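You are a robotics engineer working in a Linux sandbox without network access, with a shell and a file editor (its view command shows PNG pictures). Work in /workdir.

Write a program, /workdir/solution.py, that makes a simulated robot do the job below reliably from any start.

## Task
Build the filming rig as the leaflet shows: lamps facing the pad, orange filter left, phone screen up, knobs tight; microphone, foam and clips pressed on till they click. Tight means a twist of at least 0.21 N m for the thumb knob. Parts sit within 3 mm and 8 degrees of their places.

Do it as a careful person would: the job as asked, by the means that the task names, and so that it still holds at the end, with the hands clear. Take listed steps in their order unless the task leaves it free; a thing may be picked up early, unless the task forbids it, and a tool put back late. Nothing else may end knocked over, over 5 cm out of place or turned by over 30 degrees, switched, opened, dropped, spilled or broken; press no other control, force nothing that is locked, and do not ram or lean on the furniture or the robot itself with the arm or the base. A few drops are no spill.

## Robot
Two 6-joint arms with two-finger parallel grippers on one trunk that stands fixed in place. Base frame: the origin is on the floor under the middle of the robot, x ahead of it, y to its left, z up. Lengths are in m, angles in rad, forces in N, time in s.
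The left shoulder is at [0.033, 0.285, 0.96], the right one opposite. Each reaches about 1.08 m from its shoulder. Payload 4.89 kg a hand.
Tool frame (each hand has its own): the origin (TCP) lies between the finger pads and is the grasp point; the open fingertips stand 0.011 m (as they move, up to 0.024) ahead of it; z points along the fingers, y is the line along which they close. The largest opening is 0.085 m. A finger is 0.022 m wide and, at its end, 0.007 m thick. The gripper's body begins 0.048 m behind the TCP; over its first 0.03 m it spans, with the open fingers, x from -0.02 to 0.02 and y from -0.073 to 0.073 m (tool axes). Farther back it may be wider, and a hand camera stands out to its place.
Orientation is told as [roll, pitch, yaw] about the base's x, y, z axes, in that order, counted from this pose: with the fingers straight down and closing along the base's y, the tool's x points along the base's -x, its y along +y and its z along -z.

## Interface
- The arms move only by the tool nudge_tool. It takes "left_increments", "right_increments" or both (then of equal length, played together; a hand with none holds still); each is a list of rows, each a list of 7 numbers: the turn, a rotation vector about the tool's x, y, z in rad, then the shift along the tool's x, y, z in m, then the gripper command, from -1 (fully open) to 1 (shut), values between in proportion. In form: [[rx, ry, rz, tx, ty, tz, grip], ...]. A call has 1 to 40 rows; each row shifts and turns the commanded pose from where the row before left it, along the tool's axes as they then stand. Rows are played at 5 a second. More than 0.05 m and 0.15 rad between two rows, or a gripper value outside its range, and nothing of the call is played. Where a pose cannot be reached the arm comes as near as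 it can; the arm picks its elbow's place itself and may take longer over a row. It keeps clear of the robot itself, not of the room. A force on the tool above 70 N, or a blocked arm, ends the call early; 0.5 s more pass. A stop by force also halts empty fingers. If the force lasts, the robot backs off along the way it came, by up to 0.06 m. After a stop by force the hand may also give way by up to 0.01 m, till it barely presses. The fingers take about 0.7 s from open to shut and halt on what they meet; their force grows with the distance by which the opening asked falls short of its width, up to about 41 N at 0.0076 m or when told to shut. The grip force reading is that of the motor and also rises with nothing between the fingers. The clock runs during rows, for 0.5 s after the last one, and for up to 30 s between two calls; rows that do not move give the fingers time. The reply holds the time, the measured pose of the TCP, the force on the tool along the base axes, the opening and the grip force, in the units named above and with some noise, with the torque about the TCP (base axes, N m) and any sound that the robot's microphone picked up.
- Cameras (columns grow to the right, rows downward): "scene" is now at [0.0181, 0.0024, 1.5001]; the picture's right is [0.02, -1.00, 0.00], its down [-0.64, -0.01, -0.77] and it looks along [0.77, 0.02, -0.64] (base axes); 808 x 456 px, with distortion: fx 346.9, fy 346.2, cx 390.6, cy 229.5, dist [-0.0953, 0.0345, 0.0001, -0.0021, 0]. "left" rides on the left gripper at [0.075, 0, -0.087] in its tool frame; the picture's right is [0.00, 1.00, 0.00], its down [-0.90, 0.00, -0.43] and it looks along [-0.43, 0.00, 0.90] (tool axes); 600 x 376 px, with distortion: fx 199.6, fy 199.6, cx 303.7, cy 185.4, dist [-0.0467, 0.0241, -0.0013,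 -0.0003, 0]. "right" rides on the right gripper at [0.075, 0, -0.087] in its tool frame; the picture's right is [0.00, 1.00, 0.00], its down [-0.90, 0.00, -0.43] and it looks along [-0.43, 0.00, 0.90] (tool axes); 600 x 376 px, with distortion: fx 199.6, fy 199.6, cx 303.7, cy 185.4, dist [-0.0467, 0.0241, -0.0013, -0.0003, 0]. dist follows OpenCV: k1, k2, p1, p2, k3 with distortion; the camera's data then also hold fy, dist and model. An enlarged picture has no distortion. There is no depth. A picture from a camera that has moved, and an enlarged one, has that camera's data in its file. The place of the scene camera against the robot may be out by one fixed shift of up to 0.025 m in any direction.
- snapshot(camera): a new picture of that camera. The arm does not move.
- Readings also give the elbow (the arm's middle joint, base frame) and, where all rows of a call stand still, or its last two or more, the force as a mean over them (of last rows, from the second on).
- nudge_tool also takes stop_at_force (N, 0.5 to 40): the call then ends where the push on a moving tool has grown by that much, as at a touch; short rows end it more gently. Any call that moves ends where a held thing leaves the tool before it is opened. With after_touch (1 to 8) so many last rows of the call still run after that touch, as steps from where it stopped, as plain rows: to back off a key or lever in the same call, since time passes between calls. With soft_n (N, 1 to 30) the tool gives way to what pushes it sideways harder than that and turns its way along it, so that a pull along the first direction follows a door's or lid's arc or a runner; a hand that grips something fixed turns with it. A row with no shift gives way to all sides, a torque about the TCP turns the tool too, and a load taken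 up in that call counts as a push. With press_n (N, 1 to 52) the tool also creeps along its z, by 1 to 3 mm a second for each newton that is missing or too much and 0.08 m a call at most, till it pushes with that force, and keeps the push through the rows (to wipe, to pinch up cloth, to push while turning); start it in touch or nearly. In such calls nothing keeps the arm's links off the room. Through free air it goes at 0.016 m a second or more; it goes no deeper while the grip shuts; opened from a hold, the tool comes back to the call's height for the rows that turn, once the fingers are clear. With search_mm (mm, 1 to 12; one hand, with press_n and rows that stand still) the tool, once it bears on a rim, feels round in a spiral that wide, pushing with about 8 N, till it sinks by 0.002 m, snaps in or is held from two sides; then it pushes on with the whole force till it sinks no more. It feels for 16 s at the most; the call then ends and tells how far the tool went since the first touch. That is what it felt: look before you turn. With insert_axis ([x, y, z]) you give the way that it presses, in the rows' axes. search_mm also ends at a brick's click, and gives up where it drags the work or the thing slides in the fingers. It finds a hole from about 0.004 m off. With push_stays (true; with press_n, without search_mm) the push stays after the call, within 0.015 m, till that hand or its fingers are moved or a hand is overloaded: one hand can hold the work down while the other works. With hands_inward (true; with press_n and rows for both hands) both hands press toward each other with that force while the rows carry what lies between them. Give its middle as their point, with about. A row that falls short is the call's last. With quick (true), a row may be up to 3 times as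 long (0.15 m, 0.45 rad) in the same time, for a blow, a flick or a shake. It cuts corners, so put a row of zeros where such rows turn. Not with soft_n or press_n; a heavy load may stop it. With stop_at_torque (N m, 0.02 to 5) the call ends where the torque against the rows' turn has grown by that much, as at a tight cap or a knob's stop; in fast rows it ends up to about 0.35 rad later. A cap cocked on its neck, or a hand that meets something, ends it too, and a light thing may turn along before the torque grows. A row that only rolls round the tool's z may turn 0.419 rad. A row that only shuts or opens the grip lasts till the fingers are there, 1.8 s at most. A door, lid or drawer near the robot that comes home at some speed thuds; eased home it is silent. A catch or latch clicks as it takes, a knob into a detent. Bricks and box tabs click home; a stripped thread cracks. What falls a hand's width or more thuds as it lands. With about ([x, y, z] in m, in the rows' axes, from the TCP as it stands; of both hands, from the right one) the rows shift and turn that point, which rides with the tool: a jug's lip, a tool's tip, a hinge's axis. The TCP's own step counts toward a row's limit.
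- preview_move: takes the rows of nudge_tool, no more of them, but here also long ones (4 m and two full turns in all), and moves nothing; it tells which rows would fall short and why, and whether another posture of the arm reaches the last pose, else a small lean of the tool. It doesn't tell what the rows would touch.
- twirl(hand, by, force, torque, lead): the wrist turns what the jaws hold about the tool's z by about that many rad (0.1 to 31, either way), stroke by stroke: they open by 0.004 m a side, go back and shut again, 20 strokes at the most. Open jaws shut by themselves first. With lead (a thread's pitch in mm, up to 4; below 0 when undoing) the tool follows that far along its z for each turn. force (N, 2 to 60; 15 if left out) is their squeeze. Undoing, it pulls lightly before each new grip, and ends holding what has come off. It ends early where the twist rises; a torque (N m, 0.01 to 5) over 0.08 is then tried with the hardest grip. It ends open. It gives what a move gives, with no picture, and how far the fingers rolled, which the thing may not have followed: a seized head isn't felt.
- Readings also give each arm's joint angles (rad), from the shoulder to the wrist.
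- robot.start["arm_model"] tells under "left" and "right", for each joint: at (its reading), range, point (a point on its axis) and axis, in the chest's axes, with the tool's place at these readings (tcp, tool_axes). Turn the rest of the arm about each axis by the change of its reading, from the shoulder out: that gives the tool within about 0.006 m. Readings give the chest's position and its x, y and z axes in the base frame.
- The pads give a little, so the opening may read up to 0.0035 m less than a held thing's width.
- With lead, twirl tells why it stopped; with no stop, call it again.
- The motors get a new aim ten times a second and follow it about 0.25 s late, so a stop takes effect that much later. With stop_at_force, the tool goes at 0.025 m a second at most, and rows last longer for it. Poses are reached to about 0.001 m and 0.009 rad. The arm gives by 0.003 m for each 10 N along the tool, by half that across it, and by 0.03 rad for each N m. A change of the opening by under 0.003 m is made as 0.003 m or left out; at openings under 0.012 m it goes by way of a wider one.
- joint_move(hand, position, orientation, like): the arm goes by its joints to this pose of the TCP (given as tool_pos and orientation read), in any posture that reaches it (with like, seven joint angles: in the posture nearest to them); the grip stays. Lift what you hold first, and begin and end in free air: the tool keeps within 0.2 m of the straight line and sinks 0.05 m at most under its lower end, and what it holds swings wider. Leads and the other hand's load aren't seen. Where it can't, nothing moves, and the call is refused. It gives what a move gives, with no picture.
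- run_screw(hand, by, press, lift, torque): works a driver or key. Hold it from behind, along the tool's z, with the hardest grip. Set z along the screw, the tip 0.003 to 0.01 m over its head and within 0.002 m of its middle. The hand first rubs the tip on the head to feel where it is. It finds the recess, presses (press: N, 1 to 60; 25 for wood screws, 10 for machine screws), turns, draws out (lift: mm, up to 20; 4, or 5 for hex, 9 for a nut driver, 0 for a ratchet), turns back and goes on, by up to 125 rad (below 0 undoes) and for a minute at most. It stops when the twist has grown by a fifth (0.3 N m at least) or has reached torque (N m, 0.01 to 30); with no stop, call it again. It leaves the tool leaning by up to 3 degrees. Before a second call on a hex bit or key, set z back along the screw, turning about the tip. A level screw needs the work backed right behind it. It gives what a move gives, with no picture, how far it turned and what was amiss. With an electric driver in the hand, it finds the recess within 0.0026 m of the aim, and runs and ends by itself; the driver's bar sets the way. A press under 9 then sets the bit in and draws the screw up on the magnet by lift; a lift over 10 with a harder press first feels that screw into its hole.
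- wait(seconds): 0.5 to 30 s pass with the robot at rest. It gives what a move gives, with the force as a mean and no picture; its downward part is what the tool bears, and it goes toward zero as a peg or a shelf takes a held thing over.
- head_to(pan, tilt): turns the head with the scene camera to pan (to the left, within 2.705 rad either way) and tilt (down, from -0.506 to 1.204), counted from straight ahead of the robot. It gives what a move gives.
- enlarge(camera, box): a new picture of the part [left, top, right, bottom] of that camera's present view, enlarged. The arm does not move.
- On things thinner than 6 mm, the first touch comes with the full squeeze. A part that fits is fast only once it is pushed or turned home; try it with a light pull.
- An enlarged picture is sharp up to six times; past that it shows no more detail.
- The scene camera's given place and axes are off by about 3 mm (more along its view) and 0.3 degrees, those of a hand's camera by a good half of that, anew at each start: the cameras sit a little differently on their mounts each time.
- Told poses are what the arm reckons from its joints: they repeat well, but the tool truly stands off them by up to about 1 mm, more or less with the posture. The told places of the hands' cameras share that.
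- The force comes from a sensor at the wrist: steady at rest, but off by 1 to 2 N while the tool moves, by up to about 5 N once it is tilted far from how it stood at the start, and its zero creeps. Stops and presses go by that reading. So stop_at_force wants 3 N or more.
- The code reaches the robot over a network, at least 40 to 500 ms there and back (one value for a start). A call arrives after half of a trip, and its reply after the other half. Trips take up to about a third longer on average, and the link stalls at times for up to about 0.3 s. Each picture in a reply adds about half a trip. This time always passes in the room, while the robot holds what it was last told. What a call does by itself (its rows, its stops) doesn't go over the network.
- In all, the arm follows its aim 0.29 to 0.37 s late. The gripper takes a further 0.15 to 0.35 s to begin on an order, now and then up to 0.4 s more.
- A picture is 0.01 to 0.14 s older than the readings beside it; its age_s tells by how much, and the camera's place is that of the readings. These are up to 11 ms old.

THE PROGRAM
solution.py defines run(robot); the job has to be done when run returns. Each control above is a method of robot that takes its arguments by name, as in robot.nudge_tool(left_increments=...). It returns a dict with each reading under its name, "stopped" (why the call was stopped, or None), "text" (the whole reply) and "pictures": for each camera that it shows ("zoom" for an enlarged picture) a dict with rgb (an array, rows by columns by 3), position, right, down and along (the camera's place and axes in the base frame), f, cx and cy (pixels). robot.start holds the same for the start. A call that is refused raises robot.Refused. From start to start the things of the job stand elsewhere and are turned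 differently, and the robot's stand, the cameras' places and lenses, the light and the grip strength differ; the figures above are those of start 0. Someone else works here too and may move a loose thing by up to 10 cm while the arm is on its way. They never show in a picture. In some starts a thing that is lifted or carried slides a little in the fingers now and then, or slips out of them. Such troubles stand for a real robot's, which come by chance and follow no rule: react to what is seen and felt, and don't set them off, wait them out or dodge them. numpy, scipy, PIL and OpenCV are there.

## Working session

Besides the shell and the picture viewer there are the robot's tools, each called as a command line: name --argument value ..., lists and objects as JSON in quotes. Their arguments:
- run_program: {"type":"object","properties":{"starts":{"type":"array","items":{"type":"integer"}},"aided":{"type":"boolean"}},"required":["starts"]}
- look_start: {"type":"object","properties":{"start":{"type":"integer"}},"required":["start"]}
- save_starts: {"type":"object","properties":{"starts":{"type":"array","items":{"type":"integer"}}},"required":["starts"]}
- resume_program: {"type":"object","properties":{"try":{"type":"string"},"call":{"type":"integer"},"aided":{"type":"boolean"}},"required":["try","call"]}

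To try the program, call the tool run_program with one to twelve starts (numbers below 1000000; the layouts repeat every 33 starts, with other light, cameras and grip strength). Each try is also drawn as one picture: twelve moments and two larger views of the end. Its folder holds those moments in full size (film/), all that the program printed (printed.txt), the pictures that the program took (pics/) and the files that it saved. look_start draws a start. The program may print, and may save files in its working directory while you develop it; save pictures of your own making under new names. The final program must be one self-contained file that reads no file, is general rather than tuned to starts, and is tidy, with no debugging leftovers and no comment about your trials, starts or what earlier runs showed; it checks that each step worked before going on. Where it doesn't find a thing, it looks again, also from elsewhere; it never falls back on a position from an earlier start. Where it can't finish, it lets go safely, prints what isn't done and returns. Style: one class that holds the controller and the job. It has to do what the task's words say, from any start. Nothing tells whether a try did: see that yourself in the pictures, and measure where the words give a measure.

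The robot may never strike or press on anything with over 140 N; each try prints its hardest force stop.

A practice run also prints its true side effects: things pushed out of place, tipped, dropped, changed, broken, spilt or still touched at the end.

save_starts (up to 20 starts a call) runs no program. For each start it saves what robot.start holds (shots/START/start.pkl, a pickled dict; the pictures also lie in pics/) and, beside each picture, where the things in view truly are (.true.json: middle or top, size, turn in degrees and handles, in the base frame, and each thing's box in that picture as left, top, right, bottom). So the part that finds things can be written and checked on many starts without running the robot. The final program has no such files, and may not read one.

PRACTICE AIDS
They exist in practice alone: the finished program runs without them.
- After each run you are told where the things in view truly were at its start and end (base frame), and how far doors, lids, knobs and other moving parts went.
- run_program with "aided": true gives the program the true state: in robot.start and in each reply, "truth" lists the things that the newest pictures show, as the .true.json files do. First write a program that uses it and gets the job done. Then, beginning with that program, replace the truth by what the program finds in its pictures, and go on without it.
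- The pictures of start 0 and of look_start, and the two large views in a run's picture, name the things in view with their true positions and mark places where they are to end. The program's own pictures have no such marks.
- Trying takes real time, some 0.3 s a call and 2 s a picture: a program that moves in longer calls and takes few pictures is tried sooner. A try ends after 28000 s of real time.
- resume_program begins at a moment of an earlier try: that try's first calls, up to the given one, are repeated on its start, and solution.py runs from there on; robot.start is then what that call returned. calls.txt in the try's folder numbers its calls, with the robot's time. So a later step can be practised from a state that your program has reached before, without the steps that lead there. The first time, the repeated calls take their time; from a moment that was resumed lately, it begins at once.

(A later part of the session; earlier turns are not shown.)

View /workdir/runs/003_start0/pics/001_zoom.png

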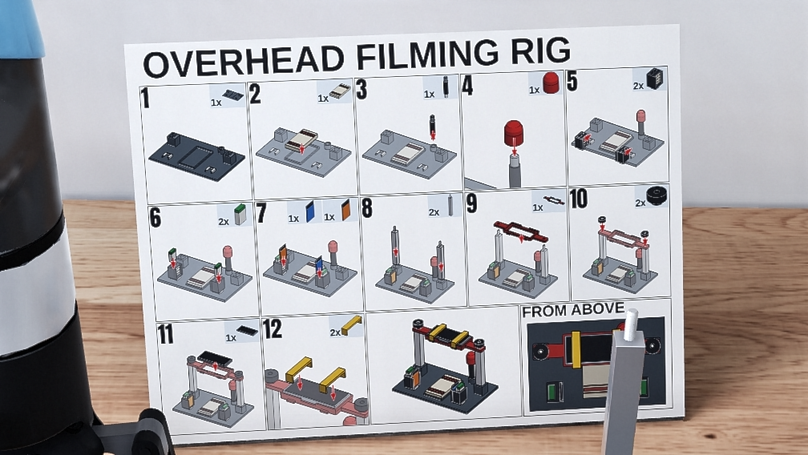

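View /workdir/runs/003_start0/pics/005_zoom.png

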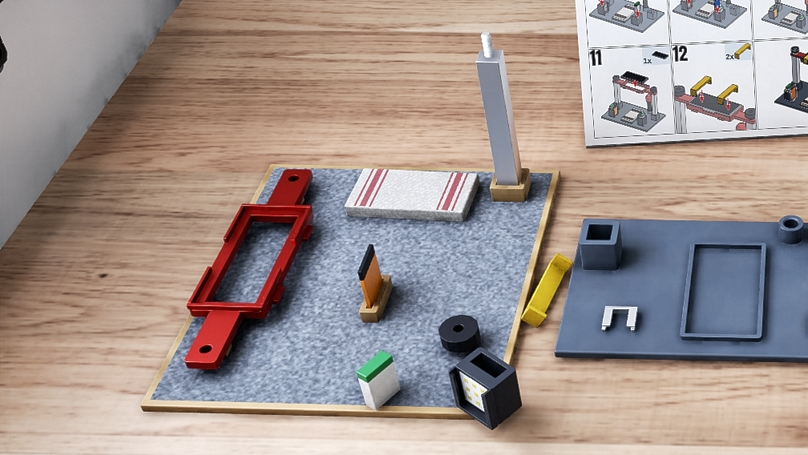

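View /workdir/runs/003_start0/pics/006_zoom.png

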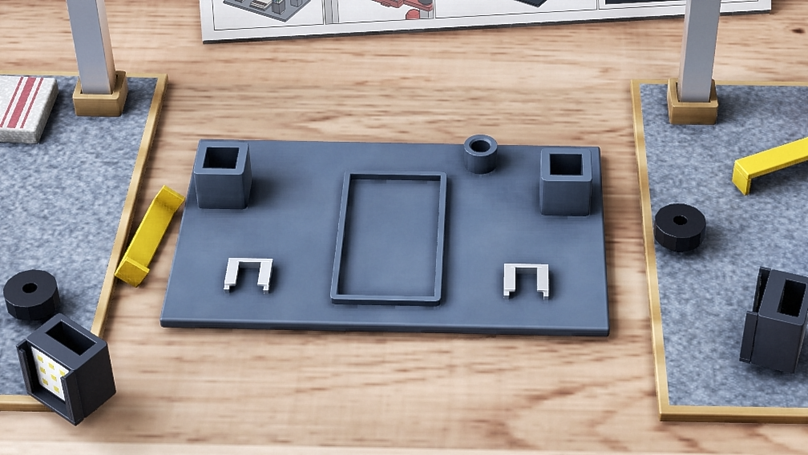

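View /workdir/runs/003_start0/pics/007_zoom.png

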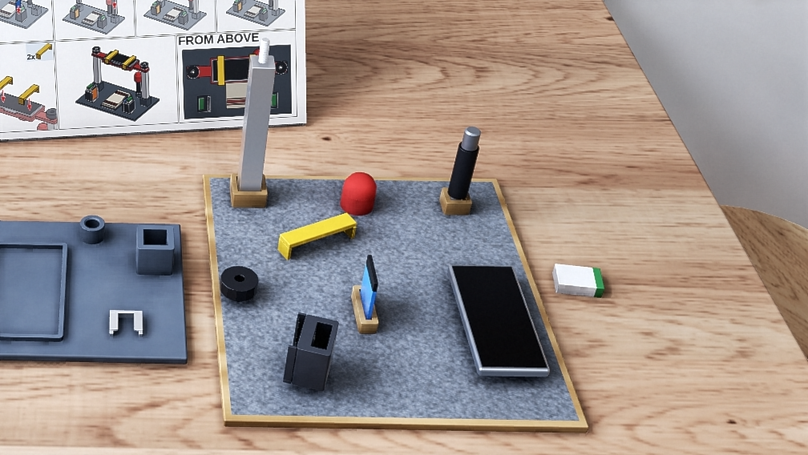

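View /workdir/runs/003_start0/pics/009_right.png

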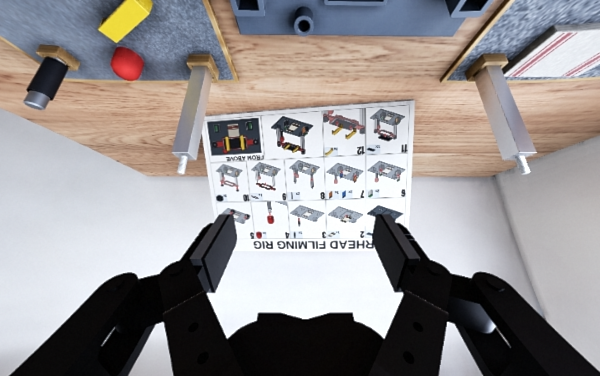

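View /workdir/runs/003_start0/film.png

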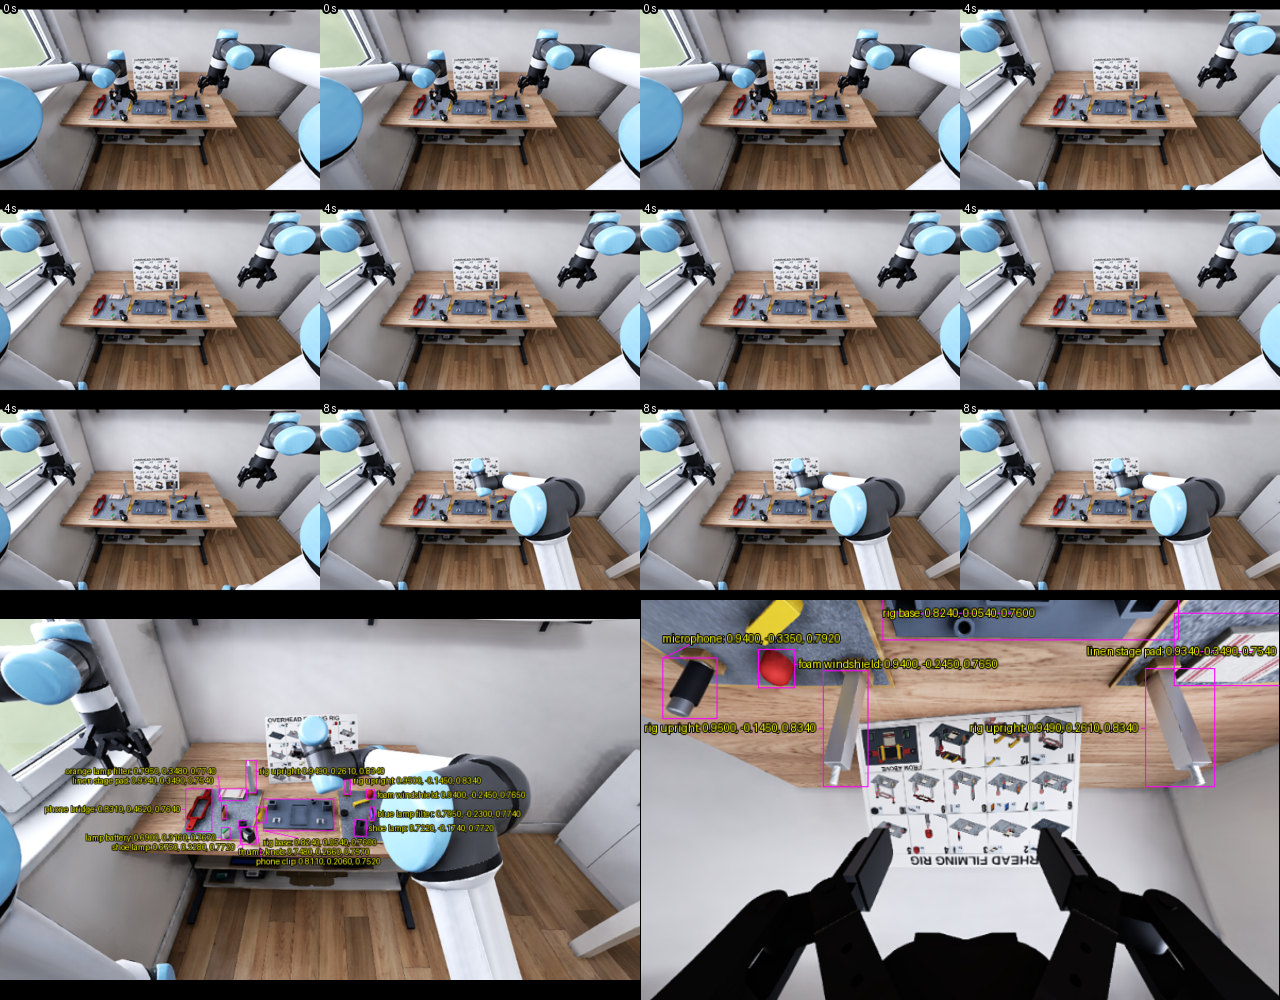

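```bash
cd /workdir; cat > solution.py <<'EOF'
import numpy as np, cv2
def run(robot):
    r = robot.joint_move(hand="left", position=[0.6,0.35,1.15], orientation=[0,0,0])
    r = robot.joint_move(hand="right", position=[0.93,0.04,1.02], orientation=[0,-1.2,0])
    r = robot.snapshot(camera="right")
    p=r['pictures']['right']
    for (x,y) in [(190,10),(270,10),(350,10),(190,65),(270,65),(350,65),(190,120),(270,120),(350,120)]:
        r = robot.enlarge(camera="right", box=[x,y,x+110,y+69])
EOF
python3 - <<'EOF'
import json,glob
for s in range(33):
    th={}
    for c in ['scene','left','right']:
        for t in json.load(open(f'shots/{s}/pics/000_{c}.true.json'))['things']:
            th[(t['name'],tuple(t['centre']))]=t
    print('---',s, len(th))
    for k in sorted(th):
        t=th[k]; print('  %-20s'%t['name'],t['centre'],t['yaw'],t['tilt'],t['foot_top_z'], [x for x in t if x not in ('name','centre','size','yaw','tilt','foot_top_z','box')] or '')
    if s>8: break
EOF
```

```text
--- 0 16
  blue lamp filter     [0.795, -0.23, 0.774] -90.0 0 [0.748, 0.8] 
  foam windshield      [0.94, -0.245, 0.765] -90.0 0 [0.748, 0.782] 
  lamp battery         [0.69, 0.316, 0.767] 59.0 0 [0.748, 0.786] 
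  lamp battery         [0.844, -0.424, 0.745] 82.0 90 [0.74, 0.751] 
  linen stage pad      [0.934, 0.349, 0.754] -3.0 0 [0.748, 0.761] 
  microphone           [0.94, -0.335, 0.792] -90.0 0 [0.748, 0.836] 
  orange lamp filter   [0.795, 0.348, 0.774] -91.0 0 [0.748, 0.8] 
  phone                [0.78, -0.335, 0.76] 0.0 0 [0.756, 0.765] 
  phone bridge         [0.831, 0.462, 0.764] -1.0 0 [0.758, 0.771] 
  phone clip           [0.811, 0.206, 0.752] 79.0 148 [0.74, 0.764] 
  rig base             [0.824, 0.054, 0.76] -90.0 0 [0.74, 0.78] 
  rig upright          [0.949, 0.261, 0.834] -91.0 0 [0.748, 0.92] 
  rig upright          [0.95, -0.145, 0.834] -90.0 0 [0.748, 0.92] 
  shoe lamp            [0.675, 0.228, 0.772] 144.0 0 [0.748, 0.797] 
  shoe lamp            [0.722, -0.174, 0.772] 73.0 0 [0.748, 0.797] 
  thumb knob           [0.748, 0.266, 0.757] -173.0 0 [0.748, 0.767] 
--- 1 16
  blue lamp filter     [0.796, -0.271, 0.774] -92.0 0 [0.748, 0.8] 
  foam windshield      [0.933, -0.248, 0.765] -37.0 0 [0.748, 0.782] 
  lamp battery         [0.67, 0.372, 0.75] 173.0 99 [0.74, 0.759] 
  lamp battery         [0.7, -0.291, 0.767] 5.0 0 [0.748, 0.786] 
  linen stage pad      [0.932, 0.346, 0.754] -95.0 0 [0.748, 0.761] 
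  microphone           [0.937, -0.381, 0.792] -92.0 0 [0.748, 0.836] 
  orange lamp filter   [0.808, 0.344, 0.774] -97.0 0 [0.748, 0.8] 
  phone                [0.777, -0.375, 0.76] -2.0 0 [0.756, 0.765] 
  phone bridge         [0.98, 0.414, 0.76] -4.0 8 [0.738, 0.782] 
  phone clip           [0.754, 0.248, 0.753] -14.0 7 [0.74, 0.766] 
  rig base             [0.86, 0.01, 0.76] -90.0 0 [0.74, 0.78] 
  rig upright          [0.952, 0.241, 0.834] -97.0 0 [0.748, 0.92] 
  rig upright          [0.954, -0.192, 0.834] -92.0 0 [0.748, 0.92] 
  shoe lamp            [0.686, 0.244, 0.772] -103.0 0 [0.748, 0.797] 
  shoe lamp            [0.748, -0.184, 0.772] -137.0 0 [0.748, 0.797] 
  thumb knob           [0.823, 0.239, 0.757] -88.0 0 [0.748, 0.767] 
--- 2 16
  blue lamp filter     [0.745, -0.23, 0.774] -90.0 0 [0.748, 0.8] 
  foam windshield      [0.797, -0.437, 0.755] -131.0 90 [0.734, 0.776] 
  lamp battery         [0.619, 0.402, 0.759] -123.0 0 [0.74, 0.778] 
  lamp battery         [0.887, -0.278, 0.767] -111.0 0 [0.748, 0.786] 
  linen stage pad      [0.877, 0.378, 0.754] -89.0 0 [0.748, 0.761] 
  microphone           [0.89, -0.335, 0.792] -90.0 0 [0.748, 0.836] 
  orange lamp filter   [0.753, 0.363, 0.774] -91.0 0 [0.748, 0.8] 
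  phone                [0.73, -0.335, 0.76] 0.0 0 [0.756, 0.765] 
  phone bridge         [0.79, 0.477, 0.764] -1.0 0 [0.758, 0.771] 
  phone clip           [0.926, 0.232, 0.753] -90.0 7 [0.74, 0.766] 
  rig base             [0.763, 0.069, 0.76] -89.0 0 [0.74, 0.78] 
  rig upright          [0.9, -0.145, 0.834] -90.0 0 [0.748, 0.92] 
  rig upright          [0.907, 0.276, 0.834] -91.0 0 [0.748, 0.92] 
  shoe lamp            [0.663, 0.308, 0.772] -12.0 0 [0.748, 0.797] 
  shoe lamp            [0.679, -0.188, 0.772] -7.0 0 [0.748, 0.797] 
  thumb knob           [0.829, 0.287, 0.757] 62.0 0 [0.748, 0.767] 
--- 3 16
  blue lamp filter     [0.745, -0.28, 0.774] -90.0 0 [0.748, 0.8] 
  foam windshield      [0.895, -0.334, 0.765] 180.0 0 [0.748, 0.782] 
  lamp battery         [0.614, 0.328, 0.745] -132.0 90 [0.74, 0.751] 
  lamp battery         [0.668, -0.445, 0.759] 99.0 0 [0.74, 0.778] 
  linen stage pad      [0.891, 0.298, 0.754] -87.0 0 [0.748, 0.761] 
  microphone           [0.89, -0.385, 0.792] -90.0 0 [0.748, 0.836] 
  orange lamp filter   [0.769, 0.279, 0.774] -89.0 0 [0.748, 0.8] 
  phone                [0.73, -0.385, 0.76] 0.0 0 [0.756, 0.765] 
  phone bridge         [0.764, 0.389, 0.761] -174.0 3 [0.748, 0.775] 
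  phone clip           [0.845, 0.2, 0.757] 1.0 0 [0.748, 0.766] 
  rig base             [0.752, 0.018, 0.76] -12.0 0 [0.74, 0.78] 
  rig upright          [0.9, -0.195, 0.834] -90.0 0 [0.748, 0.92] 
  rig upright          [0.925, 0.197, 0.834] -89.0 0 [0.748, 0.92] 
  shoe lamp            [0.636, -0.18, 0.772] 136.0 0 [0.748, 0.797] 
  shoe lamp            [0.652, 0.191, 0.772] 136.0 0 [0.748, 0.797] 
  thumb knob           [0.768, 0.165, 0.757] -10.0 0 [0.748, 0.767] 
--- 4 16
  blue lamp filter     [0.745, -0.18, 0.774] -90.0 0 [0.748, 0.8] 
  foam windshield      [0.947, -0.055, 0.761] 155.0 21 [0.738, 0.784] 
  lamp battery         [0.745, -0.104, 0.767] -33.0 0 [0.748, 0.786] 
  lamp battery         [0.78, 0.277, 0.767] -74.0 0 [0.748, 0.786] 
  linen stage pad      [0.882, 0.421, 0.754] -86.0 0 [0.748, 0.761] 
  microphone           [0.89, -0.285, 0.792] -90.0 0 [0.748, 0.836] 
  orange lamp filter   [0.76, 0.4, 0.774] -88.0 0 [0.748, 0.8] 
  phone                [0.73, -0.285, 0.76] 0.0 0 [0.756, 0.765] 
  phone bridge         [0.768, 0.476, 0.76] -166.0 2 [0.748, 0.771] 
  phone clip           [0.858, 0.303, 0.757] 147.0 0 [0.748, 0.766] 
  rig base             [0.805, 0.112, 0.76] -89.0 0 [0.74, 0.78] 
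  rig upright          [0.9, -0.095, 0.834] -90.0 0 [0.748, 0.92] 
  rig upright          [0.917, 0.32, 0.834] -88.0 0 [0.748, 0.92] 
  shoe lamp            [0.597, 0.323, 0.76] 113.0 90 [0.74, 0.78] 
  shoe lamp            [0.694, -0.075, 0.772] 31.0 0 [0.748, 0.797] 
  thumb knob           [0.766, 0.35, 0.757] 152.0 0 [0.748, 0.767] 
--- 5 16
  blue lamp filter     [0.795, -0.18, 0.774] -90.0 0 [0.748, 0.8] 
  foam windshield      [0.983, -0.269, 0.765] 144.0 0 [0.748, 0.782] 
  lamp battery         [0.879, -0.302, 0.767] 100.0 0 [0.748, 0.786] 
  linen stage pad      [0.915, 0.439, 0.754] -87.0 0 [0.748, 0.761] 
  microphone           [0.94, -0.285, 0.792] -90.0 0 [0.748, 0.836] 
  orange lamp filter   [0.793, 0.421, 0.774] -89.0 0 [0.748, 0.8] 
  phone                [0.78, -0.285, 0.76] 0.0 0 [0.756, 0.765] 
  phone bridge         [0.756, 0.507, 0.761] -166.0 10 [0.748, 0.773] 
  phone clip           [0.907, 0.333, 0.757] -176.0 0 [0.748, 0.766] 
  rig base             [0.838, 0.083, 0.76] 165.0 0 [0.74, 0.78] 
  rig upright          [0.948, 0.338, 0.834] -89.0 0 [0.748, 0.92] 
  rig upright          [0.95, -0.095, 0.834] -90.0 0 [0.748, 0.92] 
  shoe lamp            [0.677, -0.152, 0.772] 10.0 0 [0.748, 0.797] 
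  shoe lamp            [0.708, 0.37, 0.772] 68.0 0 [0.748, 0.797] 
  thumb knob           [0.791, 0.322, 0.757] 50.0 0 [0.748, 0.767] 
  thumb knob           [0.803, -0.085, 0.757] 169.0 0 [0.748, 0.767] 
--- 6 16
  blue lamp filter     [0.745, -0.23, 0.774] -90.0 0 [0.748, 0.8] 
  foam windshield      [0.972, -0.368, 0.755] 96.0 90 [0.74, 0.771] 
  lamp battery         [0.632, 0.278, 0.767] -124.0 0 [0.748, 0.786] 
  lamp battery         [0.655, -0.417, 0.753] 9.0 90 [0.74, 0.767] 
  linen stage pad      [0.871, 0.364, 0.754] -86.0 0 [0.748, 0.761] 
  microphone           [0.89, -0.335, 0.792] -90.0 0 [0.748, 0.836] 
  orange lamp filter   [0.748, 0.343, 0.774] -88.0 0 [0.748, 0.8] 
  phone                [0.73, -0.335, 0.76] 0.0 0 [0.756, 0.765] 
  phone bridge         [0.928, 0.452, 0.759] -21.0 6 [0.74, 0.778] 
  phone clip           [0.669, 0.362, 0.757] 85.0 0 [0.748, 0.766] 
  rig base             [0.797, 0.046, 0.76] -90.0 0 [0.74, 0.78] 
  rig upright          [0.9, -0.145, 0.834] -90.0 0 [0.748, 0.92] 
  rig upright          [0.906, 0.263, 0.834] -88.0 0 [0.748, 0.92] 
  shoe lamp            [0.626, -0.152, 0.772] -69.0 0 [0.748, 0.797] 
  shoe lamp            [0.697, 0.292, 0.772] 83.0 0 [0.748, 0.797] 
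  thumb knob           [0.764, 0.292, 0.757] -36.0 0 [0.748, 0.767] 
--- 7 16
  blue lamp filter     [0.745, -0.28, 0.774] -90.0 0 [0.748, 0.8] 
  foam windshield      [0.881, -0.335, 0.765] -29.0 0 [0.748, 0.782] 
  lamp battery         [0.729, 0.147, 0.753] -176.0 90 [0.74, 0.767] 
  lamp battery         [0.851, -0.459, 0.745] 95.0 90 [0.74, 0.751] 
  linen stage pad      [0.869, 0.326, 0.754] -91.0 0 [0.748, 0.761] 
  microphone           [0.89, -0.385, 0.792] -90.0 0 [0.748, 0.836] 
  orange lamp filter   [0.756, 0.314, 0.774] -87.0 0 [0.748, 0.8] 
  phone                [0.73, -0.385, 0.76] 0.0 0 [0.756, 0.765] 
  phone bridge         [0.864, 0.425, 0.754] -4.0 0 [0.748, 0.761] 
  phone clip           [0.788, 0.224, 0.757] -133.0 0 [0.748, 0.766] 
  rig base             [0.781, -0.012, 0.76] -169.0 0 [0.74, 0.78] 
  rig upright          [0.9, -0.195, 0.834] -90.0 0 [0.748, 0.92] 
  rig upright          [0.915, 0.236, 0.834] -87.0 0 [0.748, 0.92] 
  shoe lamp            [0.587, -0.224, 0.756] 18.0 90 [0.74, 0.772] 
  shoe lamp            [0.61, 0.166, 0.76] 128.0 90 [0.74, 0.78] 
  thumb knob           [0.665, 0.262, 0.757] 150.0 0 [0.748, 0.767] 
--- 8 16
  blue lamp filter     [0.745, -0.18, 0.774] -90.0 0 [0.748, 0.8] 
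  foam windshield      [0.641, -0.064, 0.765] -84.0 0 [0.748, 0.782] 
  lamp battery         [0.616, 0.428, 0.759] -108.0 0 [0.74, 0.778] 
  lamp battery         [0.883, -0.235, 0.767] -100.0 0 [0.748, 0.786] 
  linen stage pad      [0.878, 0.406, 0.754] -92.0 0 [0.748, 0.761] 
  microphone           [0.89, -0.285, 0.792] -90.0 0 [0.748, 0.836] 
  orange lamp filter   [0.755, 0.398, 0.774] -94.0 0 [0.748, 0.8] 
  phone                [0.73, -0.285, 0.76] 0.0 0 [0.756, 0.765] 
  phone bridge         [0.817, 0.513, 0.764] 8.0 16 [0.744, 0.784] 
  phone clip           [0.844, 0.306, 0.757] -147.0 0 [0.748, 0.766] 
  rig base             [0.762, 0.102, 0.76] 23.0 0 [0.74, 0.78] 
  rig upright          [0.9, -0.095, 0.834] -90.0 0 [0.748, 0.92] 
  rig upright          [0.903, 0.302, 0.834] -94.0 0 [0.748, 0.92] 
  shoe lamp            [0.643, -0.12, 0.772] 59.0 0 [0.748, 0.797] 
  shoe lamp            [0.646, 0.347, 0.772] 153.0 0 [0.748, 0.797] 
  thumb knob           [0.735, 0.313, 0.757] 8.0 0 [0.748, 0.767] 
--- 9 16
  blue lamp filter     [0.745, -0.23, 0.774] -90.0 0 [0.748, 0.8] 
  foam windshield      [0.949, -0.364, 0.761] -52.0 20 [0.738, 0.784] 
  lamp battery         [0.653, 0.197, 0.745] 17.0 90 [0.74, 0.751] 
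  lamp battery         [0.83, -0.367, 0.767] 176.0 0 [0.748, 0.786] 
  linen stage pad      [0.87, 0.385, 0.754] -83.0 0 [0.748, 0.761] 
  microphone           [0.89, -0.335, 0.792] -90.0 0 [0.748, 0.836] 
  orange lamp filter   [0.749, 0.358, 0.774] -85.0 0 [0.748, 0.8] 
  phone                [0.73, -0.335, 0.76] 0.0 0 [0.756, 0.765] 
  phone bridge         [0.774, 0.474, 0.764] 5.0 0 [0.758, 0.771] 
  phone clip           [0.838, 0.295, 0.757] 86.0 0 [0.748, 0.766] 
  rig base             [0.805, 0.058, 0.76] 86.0 0 [0.74, 0.78] 
  rig upright          [0.9, -0.145, 0.834] -90.0 0 [0.748, 0.92] 
  rig upright          [0.91, 0.286, 0.834] -85.0 0 [0.748, 0.92] 
  shoe lamp            [0.625, -0.175, 0.772] 140.0 0 [0.748, 0.797] 
  shoe lamp            [0.642, 0.307, 0.772] 8.0 0 [0.748, 0.797] 
  thumb knob           [0.747, 0.269, 0.757] 132.0 0 [0.748, 0.767] 
```

run_program --starts '[0]'

```text
start 0: the program ran to its end; ended at 5 s after 12 calls; force stops 0; side effects: none; picture: runs/004_start0/film.png
truly, at the start (base frame, m): rig base middle [0.824, 0.054, 0.76], turned -90.0 degrees; linen stage pad middle [0.934, 0.349, 0.754], turned -3.0 degrees; shoe lamp middle [0.675, 0.228, 0.772], turned 144.0 degrees; lamp battery middle [0.69, 0.316, 0.767], turned 59.0 degrees; orange lamp filter middle [0.795, 0.348, 0.774], turned -91.0 degrees; rig upright middle [0.949, 0.261, 0.834], turned -91.0 degrees; shoe lamp middle [0.722, -0.174, 0.772], turned 73.0 degrees; lamp battery middle [0.844, -0.424, 0.745], turned 82.0 degrees; blue lamp filter middle [0.795, -0.23, 0.774], turned -90.0 degrees; rig upright middle [0.95, -0.145, 0.834], turned -90.0 degrees; phone bridge middle [0.831, 0.462, 0.764], turned -1.0 degrees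; phone middle [0.78, -0.335, 0.76], turned 0.0 degrees; microphone middle [0.94, -0.335, 0.792], turned -90.0 degrees; foam windshield middle [0.94, -0.245, 0.765], turned -90.0 degrees; thumb knob middle [0.748, 0.266, 0.757], turned -173.0 degrees; phone clip middle [0.811, 0.206, 0.752], turned 79.0 degrees
truly, at the end (base frame, m): rig base middle [0.824, 0.054, 0.76], turned -90.0 degrees; linen stage pad middle [0.934, 0.349, 0.754], turned -3.0 degrees; shoe lamp middle [0.675, 0.228, 0.772], turned 144.0 degrees; lamp battery middle [0.69, 0.316, 0.767], turned 59.0 degrees; orange lamp filter middle [0.795, 0.348, 0.774], turned -91.0 degrees; rig upright middle [0.949, 0.261, 0.834], turned -91.0 degrees; shoe lamp middle [0.722, -0.174, 0.772], turned 73.0 degrees; lamp battery middle [0.844, -0.424, 0.745], turned 82.0 degrees; blue lamp filter middle [0.795, -0.23, 0.774], turned -90.0 degrees; rig upright middle [0.95, -0.145, 0.834], turned -90.0 degrees; phone bridge middle [0.831, 0.462, 0.764], turned -1.0 degrees; phone middle [0.78, -0.335, 0.76], turned 0.0 degrees; microphone middle [0.94, -0.335, 0.792], turned -90.0 degrees; thumb knob middle [0.748, 0.266, 0.757], turned -173.0 degrees; phone clip middle [0.811, 0.206, 0.752], turned 79.0 degrees; thumb knob middle [0.817, -0.126, 0.757], turned -73.0 degrees
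```

```bash
cd /workdir; ls runs/004_start0/pics; mkdir -p tmp; cat > mont.py <<'EOF'
import sys, cv2, numpy as np
def mont(files, cols, out, scale=1.0, label=True):
    ims=[cv2.imread(f) if isinstance(f,str) else f for f in files]
    h=max(i.shape[0] for i in ims); w=max(i.shape[1] for i in ims)
    rows=(len(ims)+cols-1)//cols
    M=np.zeros((rows*h,cols*w,3),np.uint8)
    for k,i in enumerate(ims):
        i=i.copy()
        if label and isinstance(files[k],str):
            t='/'.join(files[k].split('/')[-3::2])
            cv2.putText(i,t,(4,16),0,0.5,(0,0,0),3);cv2.putText(i,t,(4,16),0,0.5,(0,255,255),1)
        M[(k//cols)*h:(k//cols)*h+i.shape[0],(k%cols)*w:(k%cols)*w+i.shape[1]]=i
    if scale!=1: M=cv2.resize(M,None,fx=scale,fy=scale,interpolation=cv2.INTER_AREA if scale<1 else cv2.INTER_CUBIC)
    cv2.imwrite(out,M)
if __name__=='__main__':
    mont(sys.argv[4:],int(sys.argv[2]),sys.argv[1],float(sys.argv[3]))
EOF
python3 - <<'EOF'
import glob,cv2
from mont import mont
fs=sorted(glob.glob('runs/004_start0/pics/*zoom.png'))
ims=[cv2.rotate(cv2.imread(f),cv2.ROTATE_180) for f in fs][::-1]
mont(ims,3,'tmp/leaf.png')
EOF
```

```text
000_left.json
000_left.png
000_right.json
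000_right.png
000_scene.json
000_scene.png
003_right.json
003_right.png
004_zoom.json
004_zoom.png
005_zoom.json
005_zoom.png
006_zoom.json
006_zoom.png
007_zoom.json
007_zoom.png
008_zoom.json
008_zoom.png
009_zoom.json
009_zoom.png
010_zoom.json
010_zoom.png
011_zoom.json
011_zoom.png
012_zoom.json
012_zoom.png
```

View /workdir/tmp/leaf.png

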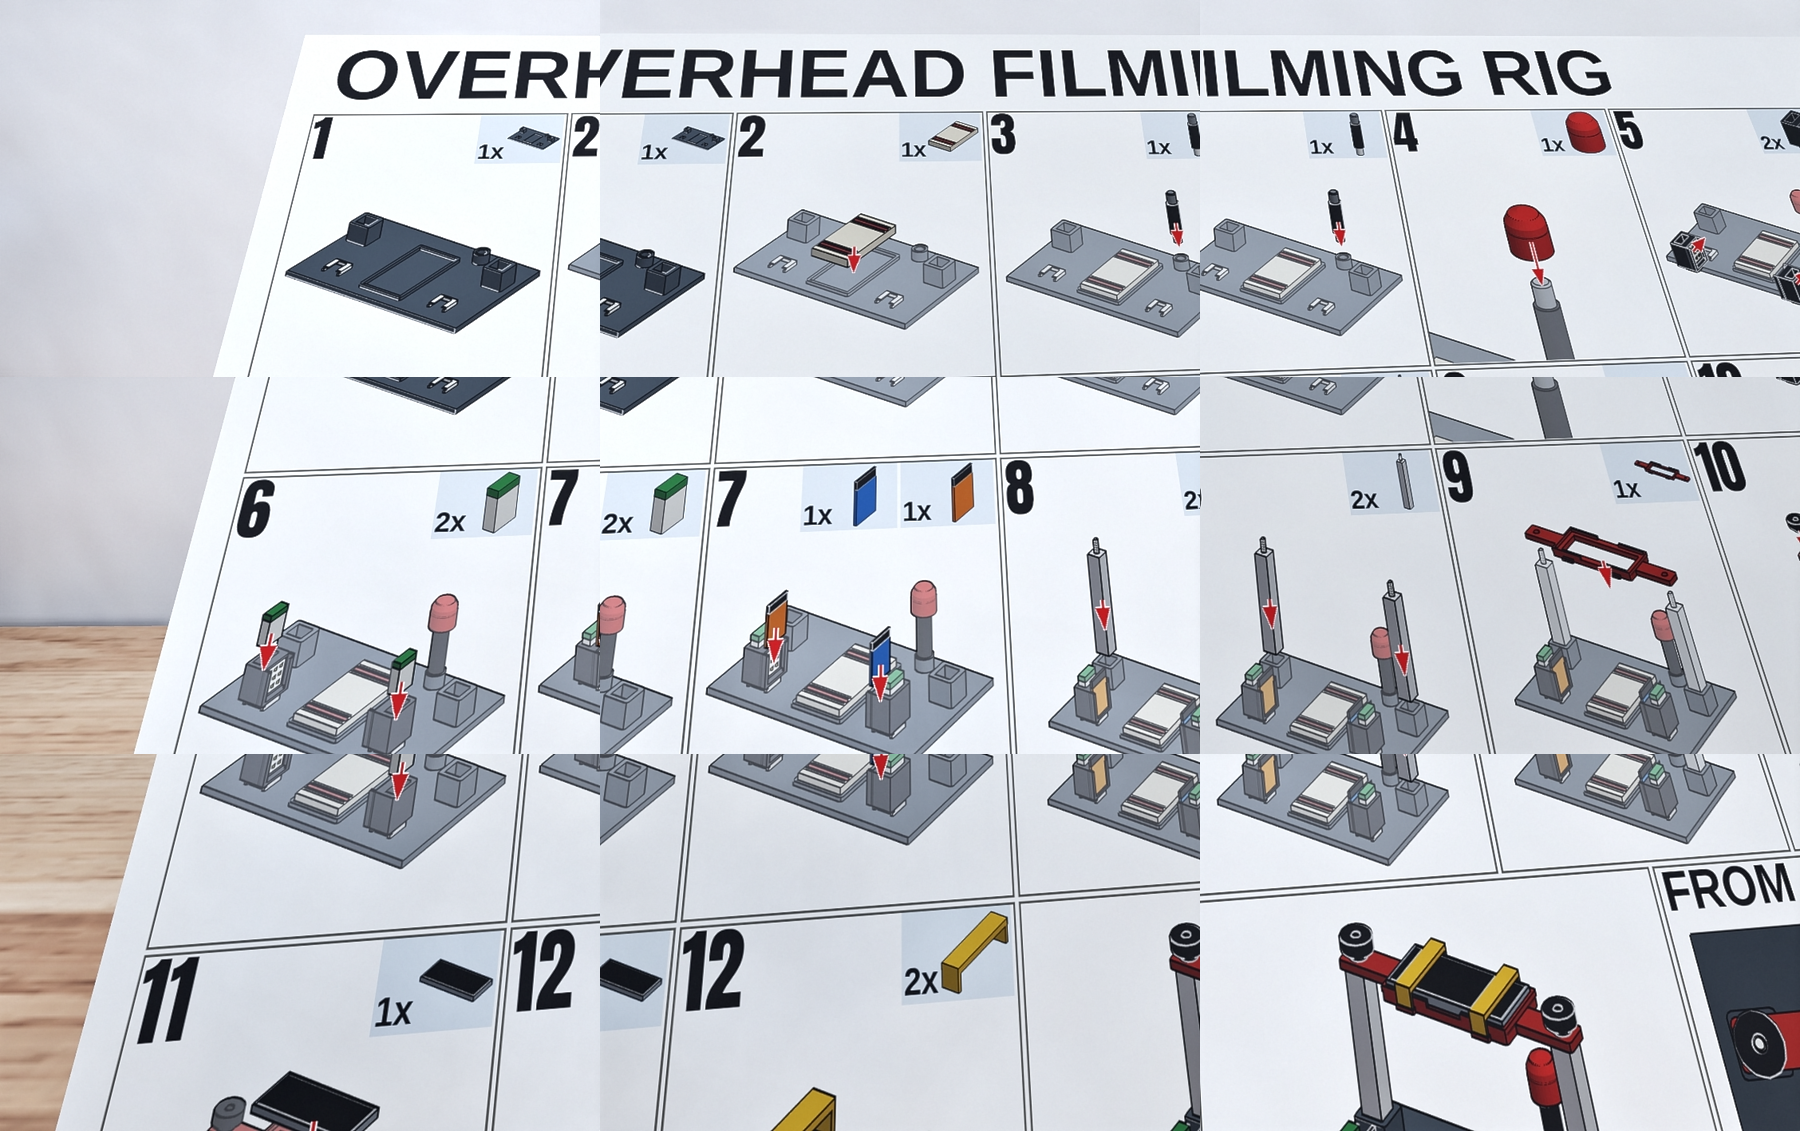

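```bash
cd /workdir; cat > solution.py <<'EOF'
import numpy as np, cv2
def run(robot):
    r = robot.joint_move(hand="left", position=[0.6,0.35,1.15], orientation=[0,0,0])
    r = robot.joint_move(hand="right", position=[0.97,0.02,1.0], orientation=[0,-1.1,0])
    r = robot.snapshot(camera="right")
    p=r['pictures']['right']
    for (x,y) in [(150,120),(150,65),(150,10),(250,10),(350,10),(350,120)]:
        r = robot.enlarge(camera="right", box=[x,y,x+110,y+69])
EOF
python3 mont.py tmp/rooms.png 4 0.55 $(for i in $(seq 0 15); do echo shots/$i/pics/000_scene.png; done); python3 mont.py tmp/rooms2.png 4 0.55 $(for i in $(seq 16 32); do echo shots/$i/pics/000_scene.png; done)
```

```text
(no output)
```

run_program --starts '[0]'

```text
start 0: the program ran to its end; ended at 5 s after 9 calls; force stops 0; side effects: none; picture: runs/005_start0/film.png
truly, at the start (base frame, m): rig base middle [0.824, 0.054, 0.76], turned -90.0 degrees; linen stage pad middle [0.934, 0.349, 0.754], turned -3.0 degrees; shoe lamp middle [0.675, 0.228, 0.772], turned 144.0 degrees; lamp battery middle [0.69, 0.316, 0.767], turned 59.0 degrees; orange lamp filter middle [0.795, 0.348, 0.774], turned -91.0 degrees; rig upright middle [0.949, 0.261, 0.834], turned -91.0 degrees; shoe lamp middle [0.722, -0.174, 0.772], turned 73.0 degrees; lamp battery middle [0.844, -0.424, 0.745], turned 82.0 degrees; blue lamp filter middle [0.795, -0.23, 0.774], turned -90.0 degrees; rig upright middle [0.95, -0.145, 0.834], turned -90.0 degrees; phone bridge middle [0.831, 0.462, 0.764], turned -1.0 degrees; phone middle [0.78, -0.335, 0.76], turned 0.0 degrees; microphone middle [0.94, -0.335, 0.792], turned -90.0 degrees; foam windshield middle [0.94, -0.245, 0.765], turned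 -90.0 degrees; thumb knob middle [0.748, 0.266, 0.757], turned -173.0 degrees; phone clip middle [0.811, 0.206, 0.752], turned 79.0 degrees
truly, at the end (base frame, m): rig base middle [0.824, 0.054, 0.76], turned -90.0 degrees; linen stage pad middle [0.934, 0.349, 0.754], turned -3.0 degrees; shoe lamp middle [0.675, 0.228, 0.772], turned 144.0 degrees; lamp battery middle [0.69, 0.316, 0.767], turned 59.0 degrees; orange lamp filter middle [0.795, 0.348, 0.774], turned -91.0 degrees; rig upright middle [0.949, 0.261, 0.834], turned -91.0 degrees; shoe lamp middle [0.722, -0.174, 0.772], turned 73.0 degrees; lamp battery middle [0.844, -0.424, 0.745], turned 82.0 degrees; blue lamp filter middle [0.795, -0.23, 0.774], turned -90.0 degrees; rig upright middle [0.95, -0.145, 0.834], turned -90.0 degrees; phone bridge middle [0.831, 0.462, 0.764], turned -1.0 degrees; phone middle [0.78, -0.335, 0.76], turned 0.0 degrees; microphone middle [0.94, -0.335, 0.792], turned -90.0 degrees; foam windshield middle [0.94, -0.245, 0.765], turned -90.0 degrees; thumb knob middle [0.748, 0.266, 0.757], turned -173.0 degrees; phone clip middle [0.811, 0.206, 0.752], turned 79.0 degrees
```

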